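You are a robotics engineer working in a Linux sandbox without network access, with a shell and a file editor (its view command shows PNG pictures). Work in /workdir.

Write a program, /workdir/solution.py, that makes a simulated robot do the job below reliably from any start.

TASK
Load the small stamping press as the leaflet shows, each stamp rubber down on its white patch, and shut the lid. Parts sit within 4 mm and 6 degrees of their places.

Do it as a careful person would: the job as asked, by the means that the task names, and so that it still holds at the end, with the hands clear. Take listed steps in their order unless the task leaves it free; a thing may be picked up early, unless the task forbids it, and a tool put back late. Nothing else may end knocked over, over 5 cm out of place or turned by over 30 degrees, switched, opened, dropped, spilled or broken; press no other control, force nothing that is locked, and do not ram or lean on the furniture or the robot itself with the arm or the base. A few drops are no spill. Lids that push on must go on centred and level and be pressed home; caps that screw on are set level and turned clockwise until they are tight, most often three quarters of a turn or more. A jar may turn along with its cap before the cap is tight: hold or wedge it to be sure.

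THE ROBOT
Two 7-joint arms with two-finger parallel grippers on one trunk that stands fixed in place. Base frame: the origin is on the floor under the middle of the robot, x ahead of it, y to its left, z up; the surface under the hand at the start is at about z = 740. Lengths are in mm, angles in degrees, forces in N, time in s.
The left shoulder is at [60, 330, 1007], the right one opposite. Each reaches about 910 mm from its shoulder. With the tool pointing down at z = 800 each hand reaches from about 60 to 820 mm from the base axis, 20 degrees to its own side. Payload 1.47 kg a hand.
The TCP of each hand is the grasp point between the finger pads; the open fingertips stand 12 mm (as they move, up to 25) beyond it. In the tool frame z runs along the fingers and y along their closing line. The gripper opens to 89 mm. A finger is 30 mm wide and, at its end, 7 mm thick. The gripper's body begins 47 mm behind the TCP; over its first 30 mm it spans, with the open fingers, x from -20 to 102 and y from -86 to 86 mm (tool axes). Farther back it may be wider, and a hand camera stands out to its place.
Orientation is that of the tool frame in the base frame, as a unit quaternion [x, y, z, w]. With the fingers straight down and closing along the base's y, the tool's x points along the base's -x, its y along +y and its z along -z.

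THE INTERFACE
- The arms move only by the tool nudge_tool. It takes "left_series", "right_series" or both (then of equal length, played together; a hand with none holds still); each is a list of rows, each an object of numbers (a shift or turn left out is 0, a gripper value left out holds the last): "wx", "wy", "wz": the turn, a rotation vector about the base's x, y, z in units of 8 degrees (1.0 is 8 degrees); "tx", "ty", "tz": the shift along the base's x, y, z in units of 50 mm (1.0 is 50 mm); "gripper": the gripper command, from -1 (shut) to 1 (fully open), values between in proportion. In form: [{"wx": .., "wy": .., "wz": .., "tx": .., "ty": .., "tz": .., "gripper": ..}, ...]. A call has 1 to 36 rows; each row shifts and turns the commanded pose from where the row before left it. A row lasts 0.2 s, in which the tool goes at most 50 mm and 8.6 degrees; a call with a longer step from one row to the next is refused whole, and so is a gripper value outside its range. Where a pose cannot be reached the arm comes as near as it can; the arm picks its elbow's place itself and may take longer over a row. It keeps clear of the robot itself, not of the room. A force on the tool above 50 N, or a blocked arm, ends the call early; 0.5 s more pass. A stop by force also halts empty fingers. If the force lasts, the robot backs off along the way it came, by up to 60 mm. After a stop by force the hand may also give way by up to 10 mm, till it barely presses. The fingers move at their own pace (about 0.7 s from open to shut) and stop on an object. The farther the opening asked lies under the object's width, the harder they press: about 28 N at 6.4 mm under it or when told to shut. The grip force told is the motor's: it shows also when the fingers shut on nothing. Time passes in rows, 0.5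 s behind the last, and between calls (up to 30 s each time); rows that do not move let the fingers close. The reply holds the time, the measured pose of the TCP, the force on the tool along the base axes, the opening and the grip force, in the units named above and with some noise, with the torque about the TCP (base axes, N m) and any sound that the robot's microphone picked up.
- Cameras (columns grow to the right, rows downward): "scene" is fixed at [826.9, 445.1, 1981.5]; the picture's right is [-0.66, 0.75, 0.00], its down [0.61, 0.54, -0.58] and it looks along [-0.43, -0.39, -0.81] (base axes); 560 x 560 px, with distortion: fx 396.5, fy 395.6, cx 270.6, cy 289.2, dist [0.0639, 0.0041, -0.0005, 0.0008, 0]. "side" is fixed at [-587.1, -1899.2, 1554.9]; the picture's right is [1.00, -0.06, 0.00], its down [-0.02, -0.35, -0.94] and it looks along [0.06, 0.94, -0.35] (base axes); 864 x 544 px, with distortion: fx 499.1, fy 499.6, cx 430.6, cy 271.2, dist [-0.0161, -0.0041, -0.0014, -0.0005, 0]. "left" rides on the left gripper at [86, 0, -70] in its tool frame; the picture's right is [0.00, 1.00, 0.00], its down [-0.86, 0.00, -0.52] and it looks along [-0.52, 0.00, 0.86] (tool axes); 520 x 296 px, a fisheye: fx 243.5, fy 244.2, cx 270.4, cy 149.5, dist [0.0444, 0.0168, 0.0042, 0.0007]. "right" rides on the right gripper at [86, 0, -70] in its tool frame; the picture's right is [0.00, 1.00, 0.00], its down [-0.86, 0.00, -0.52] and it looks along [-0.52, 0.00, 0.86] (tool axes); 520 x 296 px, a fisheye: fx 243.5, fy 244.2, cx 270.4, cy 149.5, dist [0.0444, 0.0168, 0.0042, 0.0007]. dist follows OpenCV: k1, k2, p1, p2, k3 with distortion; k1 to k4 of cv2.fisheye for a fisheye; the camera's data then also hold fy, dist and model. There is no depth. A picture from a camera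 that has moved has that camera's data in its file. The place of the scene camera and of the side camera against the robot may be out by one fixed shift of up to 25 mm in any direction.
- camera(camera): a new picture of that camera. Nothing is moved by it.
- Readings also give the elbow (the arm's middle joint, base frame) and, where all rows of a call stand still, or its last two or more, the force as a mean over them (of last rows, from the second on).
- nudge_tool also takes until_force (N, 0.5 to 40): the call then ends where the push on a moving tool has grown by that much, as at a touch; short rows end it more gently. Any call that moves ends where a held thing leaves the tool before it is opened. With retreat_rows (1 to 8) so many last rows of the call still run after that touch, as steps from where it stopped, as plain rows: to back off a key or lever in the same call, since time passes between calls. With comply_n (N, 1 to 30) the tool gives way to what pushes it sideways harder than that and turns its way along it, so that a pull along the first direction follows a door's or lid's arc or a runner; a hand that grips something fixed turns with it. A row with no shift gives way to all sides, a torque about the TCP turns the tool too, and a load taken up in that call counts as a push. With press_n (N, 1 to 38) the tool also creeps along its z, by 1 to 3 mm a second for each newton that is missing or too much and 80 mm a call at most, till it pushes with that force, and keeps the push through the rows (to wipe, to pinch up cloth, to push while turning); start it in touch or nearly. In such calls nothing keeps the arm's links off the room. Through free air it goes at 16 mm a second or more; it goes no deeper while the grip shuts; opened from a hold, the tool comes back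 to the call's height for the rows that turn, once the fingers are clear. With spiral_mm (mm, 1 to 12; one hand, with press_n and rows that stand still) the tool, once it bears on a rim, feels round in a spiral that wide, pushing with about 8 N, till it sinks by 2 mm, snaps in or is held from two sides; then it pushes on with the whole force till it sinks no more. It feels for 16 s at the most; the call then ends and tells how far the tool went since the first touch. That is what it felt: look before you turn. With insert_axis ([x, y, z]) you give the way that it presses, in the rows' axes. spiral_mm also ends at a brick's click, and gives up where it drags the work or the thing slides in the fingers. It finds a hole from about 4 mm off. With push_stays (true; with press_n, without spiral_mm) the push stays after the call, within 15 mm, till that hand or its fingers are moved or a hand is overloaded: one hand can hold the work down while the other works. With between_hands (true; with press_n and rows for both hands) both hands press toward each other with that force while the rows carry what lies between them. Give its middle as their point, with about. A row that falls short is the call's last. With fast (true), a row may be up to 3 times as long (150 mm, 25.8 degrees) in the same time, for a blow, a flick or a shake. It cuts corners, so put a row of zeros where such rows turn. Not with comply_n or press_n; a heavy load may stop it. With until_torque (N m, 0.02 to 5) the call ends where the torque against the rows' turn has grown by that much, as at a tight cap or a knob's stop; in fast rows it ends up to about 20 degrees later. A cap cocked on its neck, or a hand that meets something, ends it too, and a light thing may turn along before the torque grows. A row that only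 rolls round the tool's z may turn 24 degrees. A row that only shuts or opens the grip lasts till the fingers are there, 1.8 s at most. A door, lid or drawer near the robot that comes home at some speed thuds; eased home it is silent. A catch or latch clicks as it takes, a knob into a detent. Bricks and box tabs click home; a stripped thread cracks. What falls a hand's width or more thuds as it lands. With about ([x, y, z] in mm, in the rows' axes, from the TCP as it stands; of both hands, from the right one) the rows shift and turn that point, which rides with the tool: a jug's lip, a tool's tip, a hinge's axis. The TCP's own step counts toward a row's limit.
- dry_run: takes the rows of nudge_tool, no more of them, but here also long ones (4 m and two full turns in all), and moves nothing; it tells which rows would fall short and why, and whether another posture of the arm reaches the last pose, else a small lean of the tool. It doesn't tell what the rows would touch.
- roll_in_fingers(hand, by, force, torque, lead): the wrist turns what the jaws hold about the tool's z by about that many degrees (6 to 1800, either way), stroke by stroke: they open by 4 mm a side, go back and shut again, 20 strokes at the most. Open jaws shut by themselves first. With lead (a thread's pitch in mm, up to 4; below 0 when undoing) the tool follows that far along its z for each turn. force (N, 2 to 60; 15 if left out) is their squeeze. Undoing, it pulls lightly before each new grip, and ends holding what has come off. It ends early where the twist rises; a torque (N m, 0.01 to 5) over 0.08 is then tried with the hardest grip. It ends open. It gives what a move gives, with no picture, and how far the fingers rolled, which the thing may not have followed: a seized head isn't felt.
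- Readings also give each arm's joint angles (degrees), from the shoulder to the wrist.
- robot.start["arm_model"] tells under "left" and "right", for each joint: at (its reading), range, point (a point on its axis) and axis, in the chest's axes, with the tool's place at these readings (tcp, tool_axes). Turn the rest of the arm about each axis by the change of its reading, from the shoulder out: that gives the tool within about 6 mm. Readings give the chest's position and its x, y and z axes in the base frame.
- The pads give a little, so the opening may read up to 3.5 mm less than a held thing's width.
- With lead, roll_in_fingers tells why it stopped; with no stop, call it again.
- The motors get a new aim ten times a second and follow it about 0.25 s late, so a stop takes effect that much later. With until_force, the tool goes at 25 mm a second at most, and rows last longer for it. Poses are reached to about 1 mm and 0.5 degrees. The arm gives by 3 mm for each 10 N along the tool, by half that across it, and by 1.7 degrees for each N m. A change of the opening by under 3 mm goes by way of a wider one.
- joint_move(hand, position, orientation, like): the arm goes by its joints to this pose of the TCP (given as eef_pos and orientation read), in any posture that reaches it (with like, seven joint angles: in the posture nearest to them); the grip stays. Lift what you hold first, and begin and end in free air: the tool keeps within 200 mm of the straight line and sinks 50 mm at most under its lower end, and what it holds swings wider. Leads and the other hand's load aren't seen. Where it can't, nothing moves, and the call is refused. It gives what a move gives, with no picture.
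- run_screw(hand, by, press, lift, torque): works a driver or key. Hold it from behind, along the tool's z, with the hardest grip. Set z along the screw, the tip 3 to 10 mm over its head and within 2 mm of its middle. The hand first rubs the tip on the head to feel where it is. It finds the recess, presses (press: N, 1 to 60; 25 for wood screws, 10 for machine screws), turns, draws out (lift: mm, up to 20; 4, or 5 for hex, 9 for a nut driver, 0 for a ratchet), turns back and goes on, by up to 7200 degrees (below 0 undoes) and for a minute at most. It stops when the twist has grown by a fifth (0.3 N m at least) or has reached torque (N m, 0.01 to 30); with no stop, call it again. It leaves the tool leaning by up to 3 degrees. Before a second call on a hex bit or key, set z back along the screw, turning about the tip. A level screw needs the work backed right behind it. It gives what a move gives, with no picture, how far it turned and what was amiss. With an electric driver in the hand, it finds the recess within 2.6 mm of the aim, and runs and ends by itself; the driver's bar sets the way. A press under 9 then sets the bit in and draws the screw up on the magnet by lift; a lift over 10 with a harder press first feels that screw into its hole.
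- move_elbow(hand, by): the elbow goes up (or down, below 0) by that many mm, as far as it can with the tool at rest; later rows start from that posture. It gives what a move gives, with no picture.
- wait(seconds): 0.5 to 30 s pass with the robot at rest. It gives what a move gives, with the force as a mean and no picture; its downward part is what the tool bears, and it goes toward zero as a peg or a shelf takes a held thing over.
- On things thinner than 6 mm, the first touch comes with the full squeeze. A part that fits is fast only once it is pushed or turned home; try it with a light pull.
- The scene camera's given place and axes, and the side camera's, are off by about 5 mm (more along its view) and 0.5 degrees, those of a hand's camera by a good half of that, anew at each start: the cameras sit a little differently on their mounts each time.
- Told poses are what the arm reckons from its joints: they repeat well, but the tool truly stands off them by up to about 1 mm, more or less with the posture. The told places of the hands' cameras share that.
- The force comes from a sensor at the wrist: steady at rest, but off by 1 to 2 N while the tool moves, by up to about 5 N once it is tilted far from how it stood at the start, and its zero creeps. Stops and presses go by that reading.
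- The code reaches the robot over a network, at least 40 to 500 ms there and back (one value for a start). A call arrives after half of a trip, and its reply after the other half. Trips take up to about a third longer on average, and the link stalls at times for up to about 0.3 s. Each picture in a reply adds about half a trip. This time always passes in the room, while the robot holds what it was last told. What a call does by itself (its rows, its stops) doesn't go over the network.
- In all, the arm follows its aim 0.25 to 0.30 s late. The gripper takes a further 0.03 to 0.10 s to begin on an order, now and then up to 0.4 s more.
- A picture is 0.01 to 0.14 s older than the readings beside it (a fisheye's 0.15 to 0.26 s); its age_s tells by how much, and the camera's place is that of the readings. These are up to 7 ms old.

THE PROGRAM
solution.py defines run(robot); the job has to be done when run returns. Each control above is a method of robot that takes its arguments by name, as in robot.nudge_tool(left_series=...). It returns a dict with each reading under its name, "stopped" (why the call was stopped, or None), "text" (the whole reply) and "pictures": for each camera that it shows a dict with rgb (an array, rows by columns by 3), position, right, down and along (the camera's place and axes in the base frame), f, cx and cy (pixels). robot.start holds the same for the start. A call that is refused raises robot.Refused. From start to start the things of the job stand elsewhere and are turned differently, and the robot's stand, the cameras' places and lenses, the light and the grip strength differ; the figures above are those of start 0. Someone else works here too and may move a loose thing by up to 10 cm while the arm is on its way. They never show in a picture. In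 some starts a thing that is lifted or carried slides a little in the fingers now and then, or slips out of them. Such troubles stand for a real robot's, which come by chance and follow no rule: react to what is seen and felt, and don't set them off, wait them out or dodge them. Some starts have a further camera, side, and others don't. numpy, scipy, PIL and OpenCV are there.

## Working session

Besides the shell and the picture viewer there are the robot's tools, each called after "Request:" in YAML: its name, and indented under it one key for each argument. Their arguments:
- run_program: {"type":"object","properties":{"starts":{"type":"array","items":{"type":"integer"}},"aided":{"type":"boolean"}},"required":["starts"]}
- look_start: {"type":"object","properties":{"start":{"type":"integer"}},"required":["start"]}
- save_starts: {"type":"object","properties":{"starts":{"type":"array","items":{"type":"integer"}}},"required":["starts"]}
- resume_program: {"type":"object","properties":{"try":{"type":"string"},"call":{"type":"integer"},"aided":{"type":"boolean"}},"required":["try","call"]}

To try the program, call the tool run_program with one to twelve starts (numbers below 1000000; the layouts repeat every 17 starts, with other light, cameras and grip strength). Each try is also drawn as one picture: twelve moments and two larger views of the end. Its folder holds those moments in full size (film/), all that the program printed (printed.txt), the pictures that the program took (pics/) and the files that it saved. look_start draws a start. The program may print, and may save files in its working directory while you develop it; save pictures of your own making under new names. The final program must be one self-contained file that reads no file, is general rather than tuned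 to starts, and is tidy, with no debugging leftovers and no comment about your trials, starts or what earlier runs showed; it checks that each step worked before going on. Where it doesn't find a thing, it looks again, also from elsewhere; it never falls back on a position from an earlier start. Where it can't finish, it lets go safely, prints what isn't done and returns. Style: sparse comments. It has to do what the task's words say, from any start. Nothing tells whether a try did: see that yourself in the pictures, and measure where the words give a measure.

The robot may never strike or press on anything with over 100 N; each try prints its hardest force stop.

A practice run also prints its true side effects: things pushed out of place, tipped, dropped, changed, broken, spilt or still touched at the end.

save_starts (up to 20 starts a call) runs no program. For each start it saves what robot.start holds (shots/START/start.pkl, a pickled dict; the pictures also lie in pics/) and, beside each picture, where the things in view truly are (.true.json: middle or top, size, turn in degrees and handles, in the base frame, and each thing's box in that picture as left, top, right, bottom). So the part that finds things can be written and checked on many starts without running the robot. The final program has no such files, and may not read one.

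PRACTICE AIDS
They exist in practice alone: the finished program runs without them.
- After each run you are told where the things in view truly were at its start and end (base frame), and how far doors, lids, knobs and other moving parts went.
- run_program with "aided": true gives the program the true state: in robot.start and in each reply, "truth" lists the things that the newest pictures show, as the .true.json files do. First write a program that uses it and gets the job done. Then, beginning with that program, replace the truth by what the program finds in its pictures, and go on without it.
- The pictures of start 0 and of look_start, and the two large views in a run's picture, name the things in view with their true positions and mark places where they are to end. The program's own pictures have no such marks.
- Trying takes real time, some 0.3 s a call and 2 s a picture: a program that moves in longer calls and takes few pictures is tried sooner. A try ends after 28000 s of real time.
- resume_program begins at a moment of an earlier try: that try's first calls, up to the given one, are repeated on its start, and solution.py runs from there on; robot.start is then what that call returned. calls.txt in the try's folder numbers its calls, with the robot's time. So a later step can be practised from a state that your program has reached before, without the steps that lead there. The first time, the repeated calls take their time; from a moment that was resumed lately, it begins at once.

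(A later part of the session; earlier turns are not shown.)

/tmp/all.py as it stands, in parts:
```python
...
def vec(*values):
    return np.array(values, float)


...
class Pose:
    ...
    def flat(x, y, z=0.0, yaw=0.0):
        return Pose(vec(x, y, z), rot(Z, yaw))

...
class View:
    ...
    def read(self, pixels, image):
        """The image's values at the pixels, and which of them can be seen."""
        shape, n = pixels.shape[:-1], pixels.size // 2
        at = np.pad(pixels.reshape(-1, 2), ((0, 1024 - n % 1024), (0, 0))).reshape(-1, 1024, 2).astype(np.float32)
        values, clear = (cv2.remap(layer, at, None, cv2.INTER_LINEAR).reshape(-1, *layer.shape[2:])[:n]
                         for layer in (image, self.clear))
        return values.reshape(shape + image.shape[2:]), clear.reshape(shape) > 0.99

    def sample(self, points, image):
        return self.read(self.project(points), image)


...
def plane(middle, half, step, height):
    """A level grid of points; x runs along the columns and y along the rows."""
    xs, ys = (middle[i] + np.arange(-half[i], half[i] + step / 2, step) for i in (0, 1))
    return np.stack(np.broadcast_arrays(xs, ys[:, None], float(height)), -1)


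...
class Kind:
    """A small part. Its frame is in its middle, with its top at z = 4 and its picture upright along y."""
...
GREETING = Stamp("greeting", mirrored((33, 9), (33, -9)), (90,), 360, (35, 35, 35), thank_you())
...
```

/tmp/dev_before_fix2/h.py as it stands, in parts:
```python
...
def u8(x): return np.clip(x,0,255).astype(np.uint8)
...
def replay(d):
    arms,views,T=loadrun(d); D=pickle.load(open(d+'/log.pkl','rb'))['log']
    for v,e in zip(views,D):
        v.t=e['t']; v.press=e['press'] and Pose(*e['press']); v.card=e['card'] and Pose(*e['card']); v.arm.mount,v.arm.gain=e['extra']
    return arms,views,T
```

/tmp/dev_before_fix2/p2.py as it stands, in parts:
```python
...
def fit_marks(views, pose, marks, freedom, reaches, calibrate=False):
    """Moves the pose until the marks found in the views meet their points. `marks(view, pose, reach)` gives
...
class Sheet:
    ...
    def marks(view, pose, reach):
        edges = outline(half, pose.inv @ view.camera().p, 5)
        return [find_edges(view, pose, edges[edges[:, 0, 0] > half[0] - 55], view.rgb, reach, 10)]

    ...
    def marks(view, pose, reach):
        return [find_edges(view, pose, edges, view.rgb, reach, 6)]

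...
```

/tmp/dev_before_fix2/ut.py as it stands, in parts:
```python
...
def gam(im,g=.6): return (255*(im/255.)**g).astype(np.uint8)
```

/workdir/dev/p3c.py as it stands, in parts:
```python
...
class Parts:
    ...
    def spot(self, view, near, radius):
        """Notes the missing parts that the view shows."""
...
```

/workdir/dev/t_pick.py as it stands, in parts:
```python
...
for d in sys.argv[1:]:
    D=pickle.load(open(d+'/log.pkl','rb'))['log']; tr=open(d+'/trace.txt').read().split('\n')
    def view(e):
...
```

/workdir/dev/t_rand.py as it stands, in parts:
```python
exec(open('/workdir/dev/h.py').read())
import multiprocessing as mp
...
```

```bash
cd /workdir && cat dev/p2c.py dev/p2a.py
```

```text
# ---------------------------------------------------------------- finding the stamps and magnets

def ellipse(x, y, a, b, turn=0.0):
    t = np.arange(0, 360, 10)
    return np.c_[a * cos(t), b * sin(t)] @ rot(Z, turn)[:2, :2].T + (x, y)


def bar(x0, y0, x1, y1, width):
    side = unit((y0 - y1, x1 - x0)) * width / 2
    return np.array([(x0, y0) + side, (x1, y1) + side, (x1, y1) - side, (x0, y0) - side])


def mirrored(*points):
    return np.array(list(points) + [(-x, y) for x, y in reversed(points) if x], float)


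def paint(shapes, half, fine):
    """Fills polygons given in mm into a mask laid out like plane((0, 0), half, 1 / fine)."""
    mask = np.zeros([int(2 * h * fine) + 1 for h in half[::-1]], np.uint8)
    for shape in shapes:
        cv2.fillPoly(mask, [np.int32((shape + half) * fine * 16)], 1, shift=4)
    return mask


def contour_edges(mask, half, fine, height, spacing):
    edges = []
    for contour in cv2.findContours(mask, cv2.RETR_LIST, cv2.CHAIN_APPROX_NONE)[0]:
        points = np.c_[contour[:, 0] / fine - half, np.full(len(contour), height)]
        ahead, behind = np.roll(points, -fine // 2, 0) - points, points - np.roll(points, fine // 2, 0)
        for i in range(0, len(points), int(spacing * fine)):
            if len(points) > 2 * fine and unit(ahead[i]) @ unit(behind[i]) > 0.85:
                along = unit(ahead[i] + behind[i])
                edges.append((points[i], along, np.cross(Z, along)))
    return np.array(edges)


class Kind:
    """A small part. Its frame is in its middle, with its top at z = 4 and its picture upright along y."""
    least_match, least_fit, rolls, tip_gap = 0.55, 0.55, (0,), 2.0

    def __init__(self, name, shape, grips, symmetry):
        self.name, self.shape, self.grips, self.symmetry = name, np.asarray(shape, float), grips, symmetry
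        self.half = (int(np.linalg.norm(self.shape, axis=1).max()) + 5,) * 2

    def spot(self, view, near, radius, step):
        """Matches the part's top in a level cut through `near`. Returns (score, pose) pairs, best first."""
        n, size = int(self.half[0] / step), int(radius / step)
        values, seen = view.sample(plane(near, ((n + size) * step,) * 2, step, near[2] + 4), self.features(view))
        values = values.reshape(*seen.shape, -1)
        if not seen.any():
            return []
        values = np.where(seen[..., None], values - values[seen].mean(0), 0).astype(np.float32)
        squares, yaws, scores = (values ** 2).sum(2), np.arange(0, self.symmetry, 7.5), []
        for yaw in yaws:
            turn = cv2.getRotationMatrix2D((8 * self.half[0],) * 2, -yaw, 1 / (8 * step))
            turn[:, 2] += n - 8 * self.half[0]
            layers = cv2.warpAffine(self.template(step), turn, (2 * n + 1,) * 2)
            weight = layers[..., -1] / layers[..., -1].sum()
            pattern = layers[..., :-1] - np.tensordot(weight, layers[..., :-1], 2)
            mean = cv2.filter2D(values, -1, weight).reshape(values.shape)
            spread = cv2.filter2D(squares, -1, weight) - (mean ** 2).sum(2)
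            power = np.tensordot(weight, pattern ** 2, 2).sum()
            match = cv2.matchTemplate(values, pattern * weight[..., None], cv2.TM_CCORR)
            scores.append(match / np.sqrt(power * (np.maximum(spread[n:-n, n:-n], 0) + 0.04 * power)))
        best, which = np.max(scores, 0), np.argmax(scores, 0)
        peaks = np.argwhere((best > self.least_match) & (best == ndimage.maximum_filter(best, int(11 / step) | 1)))
        found = [(float(best[r, c]), Pose.flat(*(near + vec(c - size, r - size, 0) * step), yaws[which[r, c]]))
                 for r, c in peaks if seen[r + n, c + n]]
        return sorted(found, key=lambda f: -f[0])

    def like(self, pose, other):
        """The pose that looks the same as `pose` and is turned least from `other`."""
        turn = wrap(other.yaw - pose.yaw)
        return pose @ Pose.flat(0, 0, 0, turn - wrap(turn, self.symmetry))

    @staticmethod
    def doubt(views, pose):
        return 0.0


class Stamp(Kind):
    def __init__(self, name, shape, grips, symmetry, colour, ink, white=()):
        super().__init__(f"the {name} stamp", shape, grips, symmetry)
        self.colour = vec(*colour)
        self.body = paint([self.shape], self.half, 8)
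        self.ink = paint(ink, self.half, 8) & ~paint(white, self.half, 8)
        self.edges = [contour_edges(mask, self.half[0], 8, 4, 1.5) for mask in (self.body, self.ink)]
        self.patch = contour_edges(paint([1.06 * self.shape], self.half, 8), self.half[0], 8, -4, 2)

    @staticmethod
    def features(view):
        return np.dstack([view.logs.mean(2), 1.5 * view.hue])

    @cache
    def template(self, step):
        blank = np.where(self.body[..., None], vec(215, 212, 200), vec(150, 120, 90))
        rgb = np.where(self.ink[..., None], self.colour, blank)
        logs = np.log(cv2.GaussianBlur(rgb, (0, 0), 5 * step) + 12)
        weight = cv2.dilate(self.body, cv2.getStructuringElement(cv2.MORPH_ELLIPSE, (25, 25)))
        return np.dstack([logs.mean(2), 1.5 * (logs[..., ::2] - logs[..., 1:2]), weight]).astype(np.float32)

    def marks(self, view, pose, reach):
        white = view.rgb.min(2)
        return [find_edges(view, pose, self.edges[0], white, reach, 8),
                find_edges(view, pose, self.edges[1], -white, reach, 8)]

    def patch_marks(self, view, pose, reach):
        return [find_edges(view, pose, self.patch, -view.hue.min(-1), reach, 0.03)]


class Magnet(Kind):
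    least_match, rolls, tip_gap = 0.5, (0, 90, -90), 3.0

    @staticmethod
    def features(view):
        red, _, blue = np.moveaxis(view.rgb * view.arm.gain, 2, 0)
        return (np.maximum(blue - red, 0) / 60).astype(np.float32)

    def spot(self, view, near, radius, step):
        """A faint match, as at the edge of the green mat, counts less."""
        face, teal_face = plane((0, 0), (14, 2), 2, 4), self.features(view)
        found = [(score * float(ramp(view.sample(pose @ face, teal_face)[0].mean(), 0, 0.5)), pose)
                 for score, pose in super().spot(view, near, radius, step)]
        return sorted((f for f in found if f[0] > self.least_match), key=lambda f: -f[0])

    @cache
    def template(self, step):
        body = paint([self.shape * (1, 0.75)], self.half, 8)
        weight = cv2.dilate(body, cv2.getStructuringElement(cv2.MORPH_ELLIPSE, (81, 81)))
        return np.dstack([cv2.GaussianBlur(body.astype(np.float32), (0, 0), 12), weight]).astype(np.float32)

    def marks(self, view, pose, reach):
        """Only the teal face that points up shows clearly."""
        side = np.sign(pose.R[2, 1])
        edges = (outline((19.7, 5.75, 4), Z * 100, 1.5) if abs(pose.R[2, 1]) < 0.7
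                 else outline((19.7, 6, 2.3), Y * side * 100, 1.5, Z * 1.5))
        return [find_edges(view, pose, edges, self.features(view), reach, 0.1)]

    @staticmethod
    def doubt(views, pose):
        """How far the upright faces of a magnet on its side differ from teal top and bare metal underside."""
        total = 0.0
        for view in views:
            sight = unit(view.camera().p - pose.p) @ pose.R[:, 2]
            if abs(pose.R[2, 1]) > 0.7 and abs(sight) > 0.15:
                hue, _ = view.sample(pose @ plane((0, 0), (16, 2), 2, 4 * np.sign(sight)), view.hue)
                total += np.sign(sight) * (ramp(hue[..., 0], -0.3, 0.0).mean() - 0.5) * 0.2
        return total


def heart_shape():
    t = np.arange(0, 360, 6)
    return 0.69 * np.c_[16 * sin(t) ** 3, 13 * cos(t) - 5 * cos(2 * t) - 2 * cos(3 * t) - cos(4 * t)] + (0, 1.7)


def star_shape(*radii):
    t = 90 + np.arange(0, 360, 72 // len(radii))
    return np.c_[cos(t), sin(t)] * np.tile(radii, 5)[:, None]


def thank_you():
    stems = [(-27.2, -4.7, 3), (-22.5, -4.7, 4.7), (-18.6, -4.7, 1.4), (-15.8, -4.4, -1.6), (-12.2, -4.7, 1.2),
             (-8.4, -4.7, 1.9), (-4.5, -4.7, 1.4), (-0.8, -4.7, 4.7), (16.7, -3.6, 0.8), (20.3, -3.6, 0.8),
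             (23.7, -4.2, 1.9), (27.7, -4.7, 1.9)]
    strokes = [(-28.5, 1.4, -25, 1.4, 0.9), (-22, 1, -19, 1.4, 1), (-16, 1.3, -12.5, 1.5, 0.9),
               (-16, -1.4, -12, -1.1, 0.8), (-16, -4.4, -12, -4.2, 0.8), (-8, 1, -5, 1.4, 1), (0, -1.6, 3.5, 1.7, 0.9),
               (1.2, -1.2, 4, -4.7, 1.7), (9.6, 1.9, 12.3, -4.2, 1.7), (14.6, 1.9, 11, -6.8, 0.9),
               (17, 1.5, 20, 1.5, 0.9), (17, -4.3, 20, -4.3, 0.9), (24, -4.3, 27, -3.8, 1)]
    return [bar(x, low, x, high, 1.8) for x, low, high in stems] + [bar(*s) for s in strokes]


STAR = Stamp("star", star_shape(16), range(18, 180, 36), 72, (110, 55, 140), [star_shape(14.1, 6.3)])
BUTTERFLY = Stamp("butterfly", mirrored((16.9, 13), (17, 2), (11, -13)), (90,), 360, (55, 90, 165),
                  [ellipse(s * x, y, r, r) for s in (-1, 1) for x, y, r in ((7.4, 4.6, 6.8), (5.6, -4.9, 5.1))])
DAISY = Stamp("daisy", ellipse(0, 0, 20, 20), range(0, 180, 30), 45, (195, 120, 35),
              [ellipse(11.7 * cos(t), 11.7 * sin(t), 6.3, 4.2, t) for t in range(0, 360, 45)] + [ellipse(0, 0, 9, 9)],
              [np.r_[ellipse(0, 0, 5.6, 5.6)[[*range(36), 0]], ellipse(0, 0, 4.1, 4.1)[[*range(36), 0]]]])
GREETING = Stamp("greeting", mirrored((33, 9), (33, -9)), (90,), 360, (35, 35, 35), thank_you())
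LEAF = Stamp("leaf", mirrored((0, 20), (7, 12), (10, 0), (7, -12), (0, -20)), (14, 166), 180, (55, 115, 55),
             [ellipse(0, 0, 7.5, 17.4)], [bar(0, -18, 0, 18, 1), bar(-8, 0, 8, 0, 0.8)])
HEART = Stamp("heart", mirrored((8, 12.5), (13, 6.3), (10.7, -2.8), (0, -12.5)), (90,), 360, (185, 45, 75),
              [heart_shape()])
MAGNET = Magnet("a magnet", mirrored((20, 6), (20, -6)), (90, 0), 180)


def crossing(views, points):
    """Where the lines of sight to the points come nearest each other, and how near."""
    eyes = [view.camera().p for view in views]
    across = [np.eye(3) - np.outer(d, d) for d in (unit(point - eye) for point, eye in zip(points, eyes))]
    middle = np.linalg.solve(sum(across), sum(a @ eye for a, eye in zip(across, eyes)))
    return middle, 2 * np.linalg.norm(across[0] @ (middle - eyes[0]))


def locate(views, kind, guess, radius):
    """The part's full pose from two close views, or None."""
    pairs = []
    for (s, a), (t, b) in itertools.product(*(kind.spot(view, guess.p, radius, 1.25)[:4] for view in views)):
        top, gap = crossing(views, [a.p + 4 * Z, b.p + 4 * Z])
        if gap < 7 and TABLE - 6 < top[2] < TABLE + 40 and abs(wrap(a.yaw - b.yaw, min(kind.symmetry, 180))) < 25:
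            pairs.append((s + t - np.linalg.norm(top - guess.p) / 100, Pose(top - 4 * Z, (a if s > t else b).R)))
    for _, pose in sorted(pairs, key=lambda f: -f[0])[:3]:
        starts = [pose @ Pose(np.zeros(3), rot(Z, turn)) for turn in ((0, 180) if kind is GREETING else (0,))]
        starts += [pose @ Pose(vec(0, np.sign(roll) * 1.5, -2), rot(X, roll)) for roll in kind.rolls if roll]
        fits = [fit_marks(views, start, kind.marks, (5, 5, 6, 1 if kind is MAGNET else 10, 12, 10), (8, 4, 2, 2))
                for start in starts]
        pose, share = max(fits, key=lambda f: f[1] - kind.doubt(views, f[0]))
        if share > kind.least_fit:
            return kind.like(pose, guess), share
    return None

    def ray(self, pixels):
        flat = (np.asarray(pixels, float) - self.centre) / self.focal
        t = r = np.linalg.norm(flat, axis=-1, keepdims=True) + 1e-9
        for _ in range(8):
            t = r / np.polyval(np.r_[self.dist[::-1], 1], t * t)
        return np.concatenate([flat / r * np.sin(t), np.cos(t)], -1) @ self.camera().R.T

    def onto(self, pixels, height):
        rays, eye = self.ray(pixels), self.camera().p
        return eye + rays * (height - eye[2]) / np.minimum(rays[..., 2:], -1e-3)

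    @cached_property
    def clear(self):
        """1 where the picture is not hidden by the hand's own fingers."""
        mask = np.ones(self.rgb.shape[:2], np.uint8)
        inner, tip = self.opening / 2 - 0.5, tip_reach(self.opening) + 1
        for sign in (-1, 1):
            for width, near, far in ((9, tip - 14, tip), (16, tip - 44, tip - 11), (22, tip - 75, tip - 44)):
                grid = np.mgrid[-16:16:3j, inner:inner + width:3j, near:far:4j].reshape(3, -1).T * (1, sign, 1)
                cv2.fillConvexPoly(mask, cv2.convexHull(np.int32(self.project(self.tool @ grid))), 0)
        return cv2.erode(mask, np.ones((3, 3)), borderValue=0).astype(np.float32)

    @cached_property
    def logs(self):
        """Logarithms of the colours, without the camera's cast."""
        return np.log(cv2.GaussianBlur(self.rgb, (0, 0), 0.6) * self.arm.gain + 12).astype(np.float32)

    @cached_property
    def hue(self):
        """Red over green and blue over green."""
        return self.logs[..., ::2] - self.logs[..., 1:2]

    def read(self, pixels, image):
        """The image's values at the pixels, and which of them can be seen."""
        shape, n = pixels.shape[:-1], pixels.size // 2
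        at = np.pad(pixels.reshape(-1, 2), ((0, 1024 - n % 1024), (0, 0))).reshape(-1, 1024, 2).astype(np.float32)
        values, clear = (cv2.remap(layer, at, None, cv2.INTER_LINEAR).reshape(-1, *layer.shape[2:])[:n]
                         for layer in (image, self.clear))
        return values.reshape(shape + image.shape[2:]), clear.reshape(shape) > 0.99

    def sample(self, points, image):
        return self.read(self.project(points), image)
```

```bash
cd /workdir && ls runs/*/trace.txt | wc -l; echo; grep -H " lost " runs/*/trace.txt | sed 's/stopped in row.*left  / /' | cut -c1-170 | awk '{print}' | sed 's#runs/##; s#/trace.txt##'
```

```text
195

022_start41:916 lost  l o0.0 |star r [ -10.2 -169.2  744. ] y-21 t180
022_start41:1146 lost None  l o0.0 |leaf r [-41.8 -72.  762. ] y11 t180
022_start48:487 lost  l o0.0 |teal m [ 43.2  55.2 756. ] y-176 t90
028_start39:1083 lost  l o0.0 |heart  [-165.5  -16.   752. ] y179 t180
028_start47:640 lost  r o0.0 |teal m [237.7 176.7 744. ] y155 t0
032_start53:1360 lost stopped in row 3 (left hand): the force on the too  l o12.0 |small  [  3.5   0.  749. ] y0 t0 |daisy  [-37.9  24.3 754. ] y-178 t180 
032_start55:1328 lost stopped in row 3 (right hand): the force on the to  r o12.0 |small  [  3.5  -0.  749. ] y0 t0 |daisy  [-39.  26. 754.] y-180 t180 |bu
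032_start60:657 lost   l o0.0 |greeti [-181.4  182.   752. ] y164 t180
034_start73:1014 lost None  l o14.4 |butter [-132.5 -209.   744. ] y-180 t180
034_start81:493 lost None  l o0.0
035_start83:777 lost   l o0.0 |butter [369.6 -82.9 752. ] y9 t180
035_start85:622 lost  l o0.0 |teal m [ 169.6 -147.4  752. ] y-76 t0
036_start96:783 lost  l o0.0 |butter [  14.2 -186.6  744. ] y-144 t180
036_start98:1072 lost  l o0.0 |leaf r [ 121.  -134.7  744. ] y-100 t180
037_start102:1127 lost  l o0.0 |leaf r [ 116.1 -204.8  752. ] y-81 t180
049_start200:1003 lost  l o0.0 |heart  [ 48.1 -73.9 761. ] y-149 t180
054_start215:700 lost  l o0.0 |butter [  10.2 -341.9  752. ] y-99 t180
054_start215:906 lost  l o0.0 |leaf r [  51.1 -363.1  752. ] y-97 t180
057_start221:586 lost None  l o0.0 |teal m [ 341.4 -112.1  744. ] y48 t0
058_start225:670 lost  l o0.0 |teal m [ 126.3 -372.5  752. ] y117 t0
058_start226:661 lost  r o0.0 |teal m [ -65.5 -217.   744. ] y-175 t0
058_start226:1204 lost   l o0.0 |heart  [-282.5   -3.   752. ] y-180 t180
058_start227:738 lost   l o0.0
058_start227:895 lost   l o0.0 |leaf r [ 416.8 -142.5  752. ] y-4 t180
058_start233:624 lost  l o0.0 |teal m [ 228.4 -154.3  744. ] y77 t0
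058_start236:972 lost  l o0.0 |butter [185.1 -12.9 766. ] y85 t178
059_start236:486 lost  l o0.0 |teal m [352.9  79.4 752. ] y-125 t0
059_start246:1073 lost stopped in row 3 (left hand): the force on the too  l o40.0 |daisy  [-40.6  24.  754. ] y-178 t180 |butter [ 11.3  34.8 754. ] y166 
059_start246:1542 lost stopped in row 3 (left hand): the force on the too  l o40.0 |butter [  9.5  35.6 754. ] y165 t180 |heart  [-18.3 -34.1 754. ] y-178 
070_start250:788 lost   l o0.0 |daisy  [  88.5 -402.1  752. ] y-62 t180
070_start251:528 lost stopped in row 13 (right hand): the held thing lef  r o0.0 |teal m [162.7 143.4 744. ] y158 t0
070_start255:923 lost  l o0.0 |heart  [ 105.1 -207.3  752. ] y126 t0
070_start256:468 lost   l o0.0 |leaf r [ 228.2 -263.   752. ] y-64 t180 |teal m [ 162.2 -375.1  744. ] y34 t0
070_start256:529 lost  l o0.0 |teal m [ 251.5 -179.2  749. ] y18 t14
070_start256:992 lost  l o0.0 |daisy  [  75.4 -300.9  752. ] y-71 t180
```

```bash
cd /workdir && python3 - <<'E'
import glob,re,numpy as np
A=[];Bv=[]
for f in sorted(glob.glob('runs/*/trace.txt')):
    L=[l for l in open(f) if ' feel [0. 0.]' in l or ' feel [0 0]' in l or ' pinch ' in l]
    k=None
    for l in L:
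        if ' pinch ' in l:
            o=float(re.search(r' o([\d.]+)',l).group(1)); k='pad' if o>3 else 'thin'
        else:
            v=float(l.split(']')[1].split()[0]); (A if k=='pad' else Bv).append((v,f[5:-10]))
for X in (A,Bv):
    X.sort(); print(len(X),X[:6],np.percentile([x[0] for x in X],[5,25,50,75,95]))
E
cat dev/p2.py | sed -n 120,279p
```

```text
247 [(-5.1, '039_start111'), (-5.1, '039_start112'), (-4.6, '040_start121'), (-4.5, '039_start113'), (-4.5, '039_start114'), (-4.3, '041_start119')] [-1.2  -0.64 -0.44  6.7  12.07]
190 [(-2.7, '070_start249'), (-2.4, '034_start73'), (-2.1, '036_start87'), (-2.1, '041_start120'), (-1.8, '035_start71'), (-1.7, '036_start91')] [-1.5   -1.2   -0.94  -0.665  5.055]


# ---------------------------------------------------------------- finding the press

FRAME, WELL, RIM, FLOOR = vec(91, 115), vec(75, 99), 758.0, 744.0
DOT = vec(-83, -107, RIM)


def spot_dot(view, pose, reach):
    patch = pose @ plane(DOT, (7 + reach, 7 + reach), 0.5, RIM)
    weight, seen = view.sample(patch, red(view))
    if not seen.all() or not 25 < weight.sum() / 4 < 160:
        return np.zeros((0, 3)), np.zeros((0, 2)), np.zeros((0, 2)), 0
    middle = view.project((patch * weight[..., None]).sum((0, 1)) / weight.sum())
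    return np.tile(DOT, (12, 1)), np.tile(middle, (12, 1)), np.tile(np.eye(2), (6, 1)), 12


def press_marks(view, pose, reach):
    eye = pose.inv @ view.camera().p
    outer = outline((*FRAME, 8.5), eye, 8, Z * (RIM - 8.5))
    outer = outer[outer[:, 0, 0] < FRAME[0] - 1]
    if reach > 4:
        return [find_edges(view, pose, outer, grey(view), reach, 0.3), spot_dot(view, pose, reach)]
    inner, well = [np.zeros((0, 3, 3))], np.r_[WELL, 0]
    for side in (X, -X, Y, -Y):
        if (side * well - eye) @ side > 0.25 * (eye[2] - RIM):
            middle, run = side * well + Z * RIM, np.cross(Z, side) * well
            inner.append(line(middle - run, middle + run, -side, 8))
    return [find_edges(view, pose, outer, view.rgb, reach, 14), spot_dot(view, pose, reach),
            find_edges(view, pose, np.concatenate(inner), view.rgb.mean(2), reach, 6)]


def find_press(views):
    """Tries a dark frame in every direction around each red dot."""
    rim, around = (np.concatenate([line((*a, RIM), (*b, RIM), Z, 12)[:, 0] for a, b in zip(c, np.roll(c, 1, 0))])
                   for c in ((FRAME + margin) * [(1, 1), (1, -1), (-1, -1), (-1, 1)] for margin in (-7, 14)))
    turns = np.array([rot(Z, yaw) for yaw in range(0, 360, 2)])
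    greys, best = [grey(view) * (view.logs.mean(2) < np.percentile(view.logs, 70)) for view in views], (0.5, None)
    for view in views:
        for blob in blobs(red(view) * view.clear > 0.3):
            dot = view.onto(blob.mean(0)[::-1], RIM)
            if not 3 <= len(blob) < 400 or not 150 < dot[0] < 1000 or abs(dot[1]) > 700:
                continue
            shares = []
            for ring in (rim, around):
                points = dot + (ring - DOT) @ turns.transpose(0, 2, 1)
                values, seen = np.array([v.sample(points, g) for v, g in zip(views, greys)]).swapaxes(0, 1)
                shares.append((values * seen).sum((0, 2)) / np.maximum(seen.sum((0, 2)), 0.7 * len(ring)))
            score = shares[0] - shares[1]
            if score.max() > best[0]:
                R = turns[score.argmax()]
                best = score.max(), Pose(dot - R @ DOT, R)
    return best[1]


# ---------------------------------------------------------------- finding the sheets in their holder

SLOT = 746.0


@dataclass(frozen=True)
class Sheet:
    """Its frame lies as the press's will: z is the face that ends up, and x points up while it stands in the holder."""
    name: str
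    half: tuple
    slot: float
    rest: float
    face: callable
    back: callable


def black(view):
    return ramp(view.logs.mean(2) - np.percentile(view.logs, 70), -0.7, -1.0)


def lit_grey(view):
    return grey(view) * (1 - black(view))


PAD = Sheet("the foam pad", (74, 98, 2), -40, FLOOR, black, black)
GRID = Sheet("the grid sheet", (74, 98, 1), 0, FLOOR + 4, lit_grey, black)
CARD = Sheet("the card", (57, 81, 0.5), 40, FLOOR + 5.5, lilac, grey)


def agreed_steps(maps, yaw, gain=1):
    """Steps from row to row that all level maps show when they are turned by the yaw."""
    steps, seen, turn = [], [], cv2.getRotationMatrix2D((len(maps[0]) // 2,) * 2, yaw, 1)
    for image in (cv2.warpAffine(m, turn, m.shape[:2]) for m in maps):
        change = np.linalg.norm(cv2.Sobel(cv2.blur(image[..., :3], (5, 1)), -1, 0, 1), axis=2)
        steps.append(cv2.dilate(np.tanh(gain * change), np.ones((3, 1))))
        seen.append(cv2.erode(image[..., 3], np.ones((5, 5))) > 0.99)
    return np.where(np.sum(seen, 0) >= 2, np.where(seen, steps, 1).min(0), 0.5).astype(np.float32)


def upper_edges(views, near, height, length):
    """Straight edges of that length that the views agree on at that height, as poses with z across the edge."""
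    step, half, found = 2.0, 150, []
    maps = [np.dstack(view.sample(plane(near, (half * step,) * 2, step, height), view.logs)).astype(np.float32)
            for view in views]
    for yaw in range(-51, 52, 3):
        kernel = np.r_[np.full(12, -0.5 / 24), np.full(int(length / step), step / length), np.full(12, -0.5 / 24)]
        score = cv2.GaussianBlur(cv2.filter2D(agreed_steps(maps, yaw), -1, kernel[None]), (0, 0), 1)
        for row, column in np.argwhere((score > 0.35) & (score == cv2.dilate(score, np.ones((11, 41))))):
            R = rot(Z, yaw)
            middle = np.r_[near[:2], height] + R @ vec(column - half, row - half, 0) * step
            found.append((score[row, column], Pose(middle, R @ np.c_[Z, X, Y])))
    return sorted(found, key=lambda f: -f[0])[:60]


def find_sheet(views, sheet, near):
    """Needs views of both its sides."""
    half = np.array(sheet.half, float)
    strip = plane((half[0] - 18, 0), (8, half[1] - 10), 4, 0)
    looks = [(view, sheet.face(view), sheet.back(view)) for view in views]

    def likeness(pose):
        shares = {1: [0], -1: [0]}
        for view, face, back in looks:
            sight = unit(view.camera().p - pose @ (X * half[0])) @ pose.R[:, 2]
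            values, seen = view.sample(pose @ strip, face if sight > 0 else back)
            if abs(sight) > 0.12 and seen.mean() > 0.4:
                shares[np.sign(sight)].append(values[seen].mean())
        return min(1.0, 2.5 * max(shares[1]), 2.5 * max(shares[-1])) * (max(shares[1]) + max(shares[-1]) + 2) / 4

    def marks(view, pose, reach):
        edges = outline(half, pose.inv @ view.camera().p, 5)
        return [find_edges(view, pose, edges[edges[:, 0, 0] > half[0] - 55], view.rgb, reach, 10)]

    poses = [(score, edge @ Pose(-X * half[0], rot(X, flip)))
             for score, edge in upper_edges(views, near, SLOT + 2 * half[0], 2 * half[1]) for flip in (0, 180)]
    score, pose = max(((score * likeness(pose), pose) for score, pose in poses), key=lambda f: f[0], default=(0, None))
    if score < 0.3:
        return None
    pose, share = fit_marks(views, pose, marks, (1, 10, 10, 4, 0.5, 0.5), (8, 4, 2, 2))
    return pose if share > 0.55 else None


def find_fallen(views, sheet, press):
    """A sheet that lies on the press, in the press's frame."""
    def marks(view, pose, reach):
        return [find_edges(view, pose, edges, view.rgb, reach, 6)]

    step, half, found = 2.0, 130, []
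    edges = outline((*sheet.half[:2], 0), 100 * Z, 5, sheet.half[2] * Z)
    points = press @ plane((0, 0), (half * step,) * 2, step, RIM)
    maps = [np.dstack(view.sample(points, view.logs)).astype(np.float32) for view in views]
    for yaw in range(-48, 49, 3):
        score = 0
        for axis in (0, 1):
            kernel = np.zeros([int(2 * sheet.half[i] / step) + 1 for i in (1 - axis, axis)], np.float32)
            kernel[[0, -1]] = 0.25 / kernel.shape[1]
            agreed = cv2.filter2D(agreed_steps(maps, yaw + 90 * axis, 3), -1, kernel)
            score = score + np.rot90(agreed, -axis)
        for row, column in np.argwhere((score > 0.35) & (score == cv2.dilate(score, np.ones((11, 11))))):
            middle = rot(Z, yaw) @ vec(column - half, row - half, 0) * step
            found.append((score[row, column], press @ Pose.flat(*middle[:2], RIM, yaw)))
    fits = [fit_marks(views, pose, marks, (10, 10, 6, 5, 5, 4), (8, 4, 2, 2))
            for _, pose in sorted(found, key=lambda f: -f[0])[:8]]
    pose, share = max(fits, key=lambda fit: fit[1], default=(None, 0))
    return press.inv @ pose if share > 0.5 else None
```

```bash
cd /workdir && mkdir -p v && python3 - <<'E'
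exec(open('dev/h.py').read())
arms,views,T=replay('runs/070_start252')
vs=[v for v in views if 1275<v.t<1325]
print([(round(v.t),v.tag) for v in vs])
for v in vs:
    print(round(v.t),[ (t['centre'],t['yaw'],t['tilt']) for t in v.truth or [] if 'greet' in t['name']])
ims=[gam(u8(v.rgb),.8) for v in vs]
while len(ims)%3: ims.append(ims[0]*0)
im=np.vstack([np.hstack(ims[i:i+3]) for i in range(0,len(ims),3)])
cv2.imwrite('v/a.png',im[...,::-1])
E
```

```text
[(1292, 'close_views'), (1296, 'close_views'), (1302, 'close_views'), (1305, 'close_views'), (1311, 'close_views'), (1314, 'close_views'), (1321, 'look_over')]
1292 []
1296 []
1302 []
1305 []
1311 []
1314 []
1321 []
```

View /workdir/v/a.png

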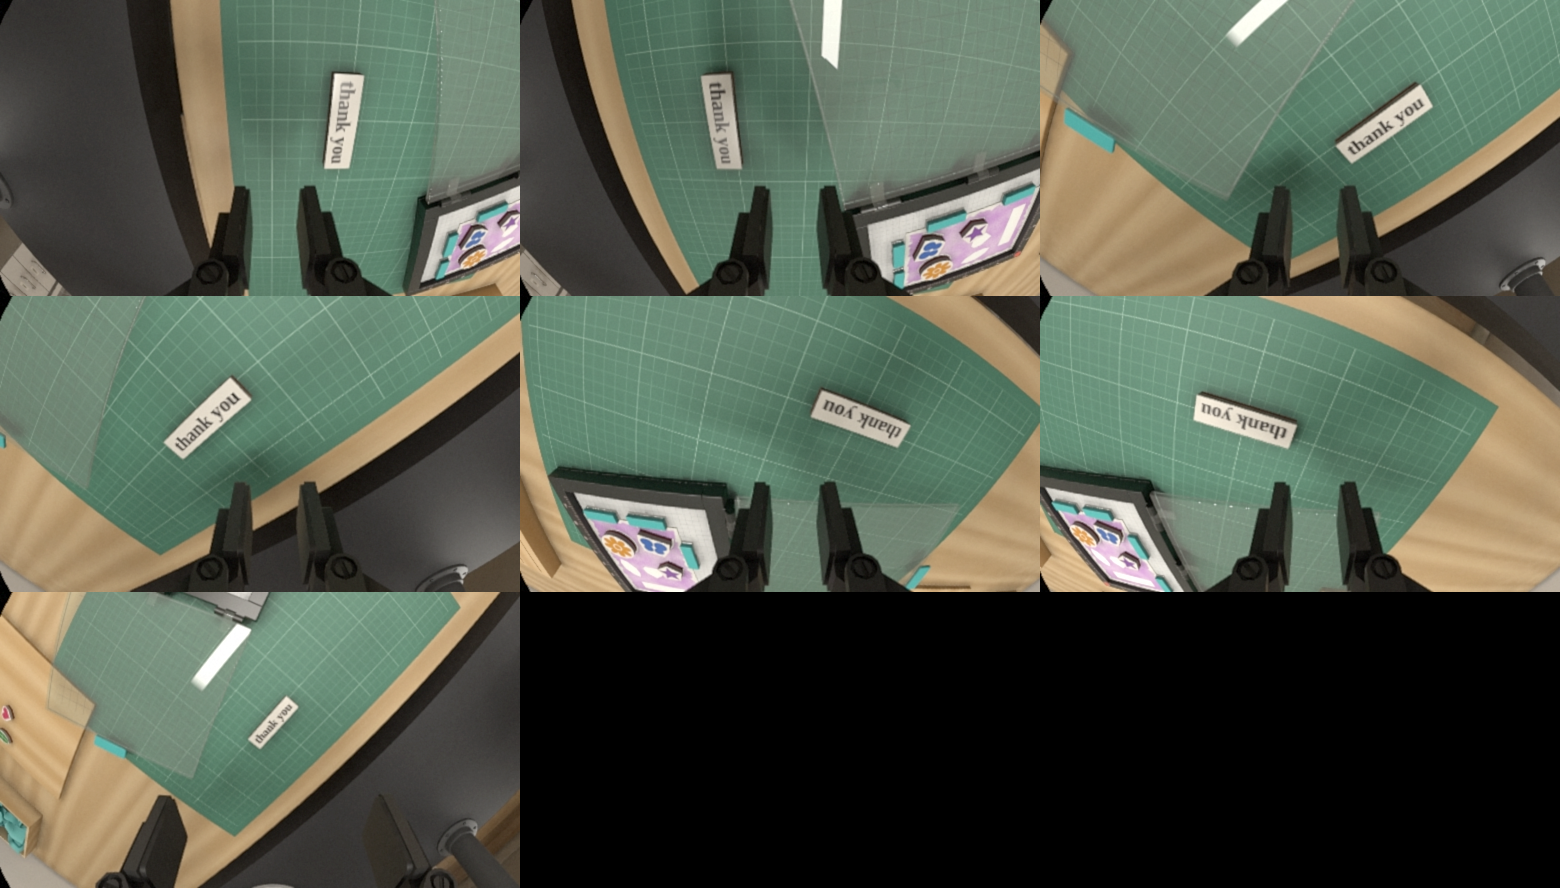

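View /workdir/runs/070_start252/film.png

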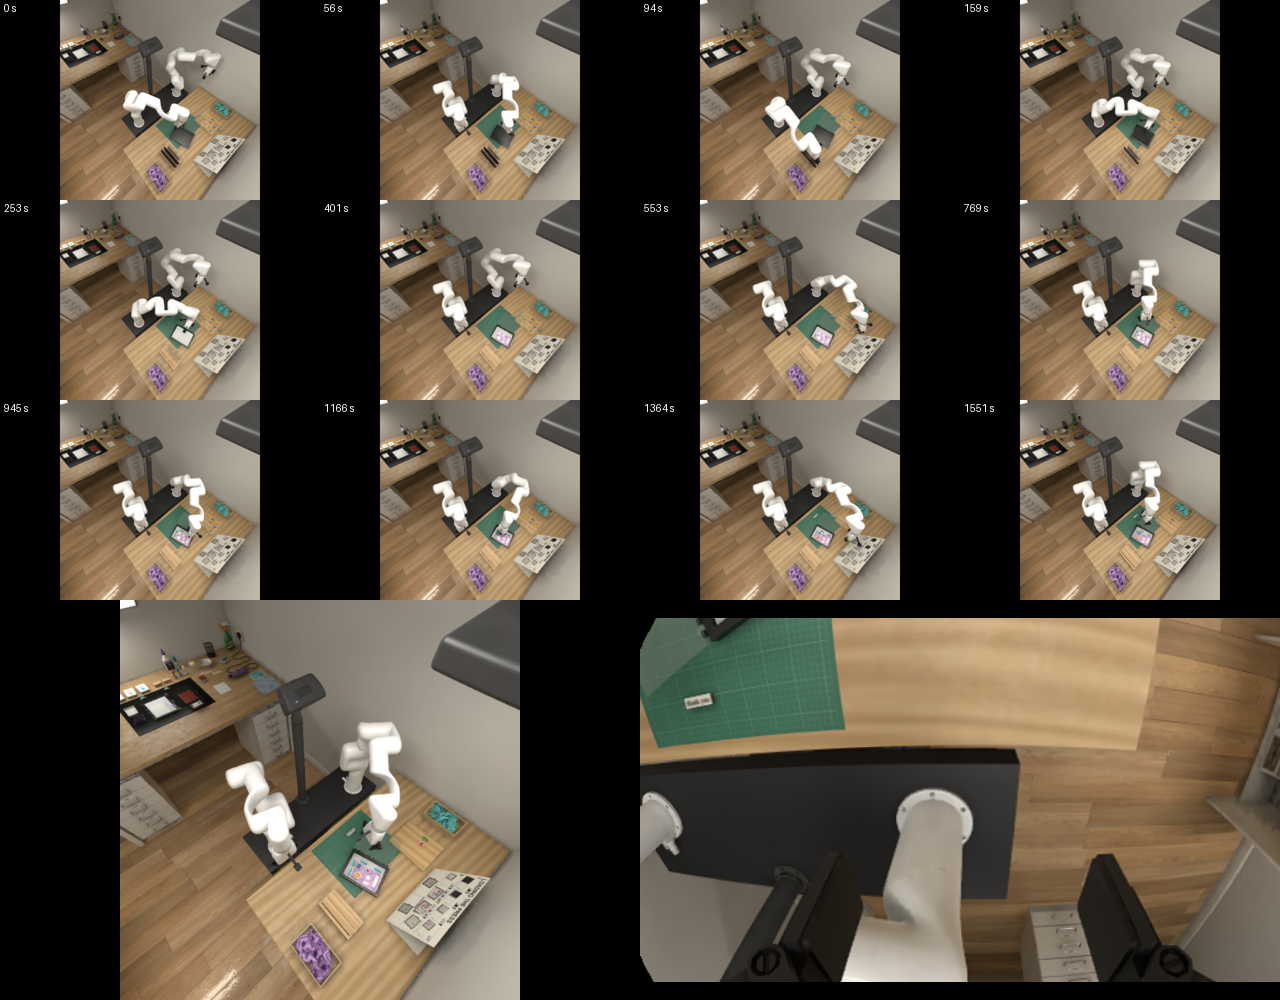

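```bash
cd /workdir && python3 - <<'E'
exec(open('dev/h.py').read())
arms,views,T=replay('runs/070_start252')
Kind.least_match=0.25
vs=[v for v in views if 1235<v.t<1325]
for v in vs:
    near=vec(295,65,744) if v.t>1280 else vec(628,248,752)
    print(round(v.t),v.tag,[(round(s,2),p.p.round(),round(p.yaw)) for s,p in GREETING.spot(v,near,30,1.25)[:2]], [(round(s,2),p.p.round(),round(p.yaw)) for s,p in GREETING.spot(v,near+Z*4,60,1.75)[:1]])
v=vs[5]
im=v.sample(plane(vec(295,65,748),(50,50),0.25,748),v.rgb)[0]
v=vs[2]
im2=v.sample(plane(vec(628,248,756),(50,50),0.25,756),v.rgb)[0]
cv2.imwrite('v/a.png',u8(np.hstack([im,im2]))[...,::-1])
print(im[200,200],im[10,10],im2[10,10])
E
grep -h "inspect the.*None" runs/0[3-7]*/trace.txt | awk '{print $4}' | sort | uniq -c;  grep -h "inspect the.*\[" runs/0[3-7]*/trace.txt | awk '{print $4}' | sort | uniq -c
```

```text
1240 close_views [(0.74, array([629., 248., 752.]), -90), (0.44, array([629., 256., 752.]), -90)] [(0.69, array([628., 250., 756.]), -90)]
1244 close_views [(0.52, array([628., 248., 752.]), -90), (0.32, array([639., 248., 752.]), 90)] [(0.56, array([630., 250., 756.]), -90)]
1250 close_views [(0.79, array([628., 247., 752.]), -90), (0.36, array([639., 247., 752.]), 90)] [(0.68, array([632., 246., 756.]), -90)]
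1253 close_views [(0.83, array([628., 248., 752.]), -90), (0.28, array([639., 248., 752.]), 90)] [(0.74, array([630., 246., 756.]), -90)]
1261 pick [(0.53, array([628., 248., 752.]), -90), (0.34, array([628., 237., 752.]), 90)] [(0.51, array([628., 250., 756.]), -90)]
1292 close_views [(0.48, array([295.,  65., 744.]), -90), (0.32, array([284.,  66., 744.]), -90)] [(0.42, array([295.,  67., 748.]), -90)]
1296 close_views [(0.58, array([295.,  65., 744.]), -90), (0.32, array([306.,  65., 744.]), 90)] [(0.42, array([297.,  67., 748.]), -90)]
1302 close_views [(0.64, array([295.,  64., 744.]), -90), (0.31, array([306.,  65., 744.]), 90)] [(0.46, array([298.,  63., 748.]), -90)]
1305 close_views [(0.62, array([295.,  65., 744.]), -90), (0.29, array([306.,  64., 744.]), 90)] [(0.38, array([297.,  63., 748.]), -90)]
1311 close_views [(0.63, array([295.,  65., 744.]), -90), (0.3, array([282.,  64., 744.]), -90)] [(0.49, array([293.,  63., 748.]), -90)]
1314 close_views [(0.63, array([295.,  65., 744.]), -90), (0.32, array([284.,  65., 744.]), -90)] [(0.52, array([293.,  65., 748.]), -90)]
1321 look_over [(0.57, array([295.,  65., 744.]), -90), (0.27, array([282.,  65., 744.]), -90)] [(0.52, array([297.,  63., 748.]), -90)]
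[155.31 147.5  137.88] [ 78.28 108.34  88.56] [198.58 156.47 103.75]
     45 butterfly
    104 daisy
    166 greeting
    106 heart
    138 leaf
      7 star
    139 butterfly
    140 daisy
    165 greeting
    127 heart
    149 leaf
    144 star
```

```bash
cd /workdir && python3 - <<'E'
exec(open('dev/h.py').read())
arms,views,T=replay('runs/070_start252')
vs=[v for v in views if 1235<v.t<1320 and v.tag=='close_views']
ims=[]
for i in range(0,len(vs),2):
    pair=vs[i:i+2]; near=vec(295,65,744) if pair[0].t>1280 else vec(628,248,752)
    for yaw in (-90,90):
        pose,share=fit_marks(pair,Pose.flat(*near,yaw),GREETING.marks,(5,5,6,10,12,10),(8,4,2,2))
        print(round(pair[0].t),yaw,pose.p,round(pose.yaw),pose.R[2],round(share,2),[[ (len(m[0]),m[3]) for m in GREETING.marks(v,pose,2)] for v in pair])
    ims.append(np.vstack([u8(v.sample(plane(near,(20,45),0.25,near[2]+4),v.rgb)[0]) for v in pair]))
cv2.imwrite('v/a.png',np.hstack(ims)[...,::-1])
E
sed -n 1,119p dev/p2.py
```

```text
1240 -90 [628.54 248.7  752.56] -90 [0.   0.01 1.  ] 0.97 [[(108, np.int64(108)), (141, np.int64(142))], [(108, np.int64(108)), (138, np.int64(142))]]
1240 90 [628.56 247.64 752.59] 90 [-0. -0.  1.] 0.62 [[(104, np.int64(108)), (80, np.int64(142))], [(100, np.int64(100)), (68, np.int64(142))]]
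1250 -90 [628.03 247.52 752.68] -90 [-0.   -0.13  0.99] 0.86 [[(108, np.int64(108)), (140, np.int64(142))], [(108, np.int64(108)), (142, np.int64(142))]]
1250 90 [628.11 246.98 751.51] 90 [0.   0.06 1.  ] 0.58 [[(108, np.int64(108)), (61, np.int64(142))], [(102, np.int64(108)), (80, np.int64(142))]]
1292 -90 [295.22  65.33 745.06] -89 [0. 0. 1.] 0.86 [[(108, np.int64(108)), (139, np.int64(142))], [(108, np.int64(108)), (140, np.int64(142))]]
1292 90 [295.26  64.9  745.2 ] 91 [ 0.   -0.01  1.  ] 0.59 [[(101, np.int64(108)), (75, np.int64(142))], [(108, np.int64(108)), (60, np.int64(142))]]
1302 -90 [295.25  64.35 744.58] -89 [-0.   -0.06  1.  ] 0.98 [[(108, np.int64(108)), (142, np.int64(142))], [(108, np.int64(108)), (142, np.int64(142))]]
1302 90 [295.19  63.31 744.43] 91 [0.02 0.07 1.  ] 0.62 [[(108, np.int64(108)), (82, np.int64(142))], [(108, np.int64(108)), (82, np.int64(142))]]
1311 -90 [294.98  64.75 744.38] -89 [0.   0.07 1.  ] 0.97 [[(108, np.int64(108)), (142, np.int64(142))], [(108, np.int64(108)), (142, np.int64(142))]]
1311 90 [294.38  63.67 745.68] 91 [ 0.   -0.05  1.  ] 0.59 [[(108, np.int64(108)), (64, np.int64(142))], [(108, np.int64(108)), (84, np.int64(142))]]


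def ramp(value, low, high):
    return np.clip((value - low) / (high - low), 0, 1).astype(np.float32)


def wooden(view):
    return (np.abs(view.hue - (0.18, -0.29)) < (0.1, 0.14)).all(-1).astype(np.float32)


def grey(view):
    return ramp(np.linalg.norm(view.hue - (0.01, -0.04), axis=-1), 0.2, 0.12)


def teal(view):
    return ramp(view.hue[..., 1] - 0.35 * view.hue[..., 0], 0.03, 0.2) * ramp(view.hue[..., 0], -0.1, -0.3)


def red(view):
    return ramp(view.hue[..., 0], 0.3, 0.6) * ramp(view.hue[..., 1], -0.4, -0.25)


def lilac(view):
    return ramp(view.hue.min(-1), 0.0, 0.1)


def plane(middle, half, step, height):
    """A level grid of points; x runs along the columns and y along the rows."""
    xs, ys = (middle[i] + np.arange(-half[i], half[i] + step / 2, step) for i in (0, 1))
    return np.stack(np.broadcast_arrays(xs, ys[:, None], float(height)), -1)


def blobs(mask):
    labels = ndimage.label(mask)[0]
    return [np.argwhere(labels[box] == i + 1) + (box[0].start, box[1].start)
            for i, box in enumerate(ndimage.find_objects(labels))]


def measure_cast(view):
    """Channel gains that give the table its usual colour."""
    colours, seen = view.sample(plane((520, 0), (280, 550), 8, TABLE), view.rgb)
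    r, g, b = colours[seen].T
    wood = np.median(colours[seen][(r > 1.06 * g) & (g > 1.15 * b) & (g > 40)], axis=0)
    return vec(1.21, 1, 0.725) * wood[1] / wood


def nudged(pose, change):
    return pose @ Pose(change[:3], rot(change[3:6], 1))


def line(a, b, outward, spacing):
    """Points along an edge, each with the edge's direction and the way out of the body."""
    a, b = np.asarray(a, float), np.asarray(b, float)
    n = max(3, int(np.linalg.norm(b - a) / spacing))
    points = a + np.outer((np.arange(n) + 1) / (n + 1), b - a)
    return np.stack(np.broadcast_arrays(points, unit(b - a), unit(outward)), 1)


def outline(half, eye, spacing, middle=(0, 0, 0), without=None):
    """Edges around those faces of a box that the eye sees, less the face whose normal is `without`."""
    half, eye = np.asarray(half, float), eye - middle
    faces = [s * axis for axis in (X, Y, Z) for s in (-1, 1)]
    shown = [eye @ f > np.abs(f) @ half and not np.array_equal(f, without) for f in faces]
    edges = [np.zeros((0, 3, 3))]
    for (f, f_shown), (g, g_shown) in itertools.permutations(zip(faces, shown), 2):
        if f_shown and not g_shown and f @ g == 0:
            centre, run = middle + (f + g) * half, np.cross(f, g) * half
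            edges.append(line(centre - run, centre + run, g, spacing))
    return np.concatenate(edges)


def find_edges(view, pose, edges, image, reach, least):
    """Looks across each edge for the step in the image: a fall on the way out, or any change of a colour image.
    Returns the edge points that have one, the pixels found and the picture's normals there."""
    at = view.project(pose @ edges[:, 0])
    along, out = (view.project(pose @ (edges[:, 0] + 0.5 * edges[:, i])) - at for i in (1, 2))
    along /= np.linalg.norm(along, axis=1, keepdims=True) + 1e-9
    normal = along[:, ::-1] * (1, -1)
    normal *= np.where((normal * out).sum(1) < 0, -1, 1)[:, None]
    offsets = np.arange(-reach - 1.5, reach + 1.6, 0.5)
    pixels = (at[:, None, None] + offsets[:, None, None] * normal[:, None, None]
              + np.arange(-1.5, 2)[:, None] * along[:, None, None])
    values, seen = view.read(pixels, image)
    profile = values.mean(2)
    step = profile[:, :-4] - profile[:, 4:]
    step, offsets = np.linalg.norm(step, axis=2) if step.ndim == 3 else step, offsets[2:-2]
    peak = (step[:, 1:-1] >= step[:, :-2]) & (step[:, 1:-1] > step[:, 2:])
    liking = np.where(peak, step[:, 1:-1], 0) * np.exp(-0.7 * (offsets[1:-1] / reach) ** 2)
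    rows, k = np.arange(len(at)), liking.argmax(1) + 1
    before, top, after = (step[rows, k + i] for i in (-1, 0, 1))
    offset = offsets[k] + 0.25 * (before - after) / np.minimum(before - 2 * top + after, -1e-6)
    visible = seen.all((1, 2))
    good = visible & (top > least) & (liking.max(1) > 0)
    return edges[good, 0], (at + offset[:, None] * normal)[good], normal[good], visible.sum()


def fit_marks(views, pose, marks, freedom, reaches, calibrate=False):
    """Moves the pose until the marks found in the views meet their points. `marks(view, pose, reach)` gives
    results as of find_edges. Returns the pose and the share of the visible marks that agree with it."""
    arm, start, change = views[0].arm, pose, np.zeros(6)
    spread = np.r_[np.maximum(freedom, 1e-3), [2, 2, 3.5, 0.3, 0.3, 0.3] if calibrate else []]
    for reach in reaches:
        found = [(view, *result) for view in views for result in marks(view, pose, reach)]

        def misses(x):
            moved, mount = nudged(start, x), x[6:] if calibrate else None
            return np.concatenate([((view.project(moved @ points, mount) - pixels) * normals).sum(1)
                                   for view, points, pixels, normals, _ in found])

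        def residuals(scaled):
            miss = misses(scaled * spread) / max(0.5, reach / 4)
            return np.r_[np.sign(miss) * np.sqrt(np.log1p(miss ** 2)), scaled]

        x = np.r_[change, arm.mount if calibrate else []]
        x = least_squares(residuals, x / spread, max_nfev=12).x * spread
        change, pose = x[:6], nudged(start, x)
        if calibrate:
            arm.mount = x[6:]
    return pose, (np.abs(misses(x)) < 1.2).sum() / max(12, sum(f[-1] for f in found))
```

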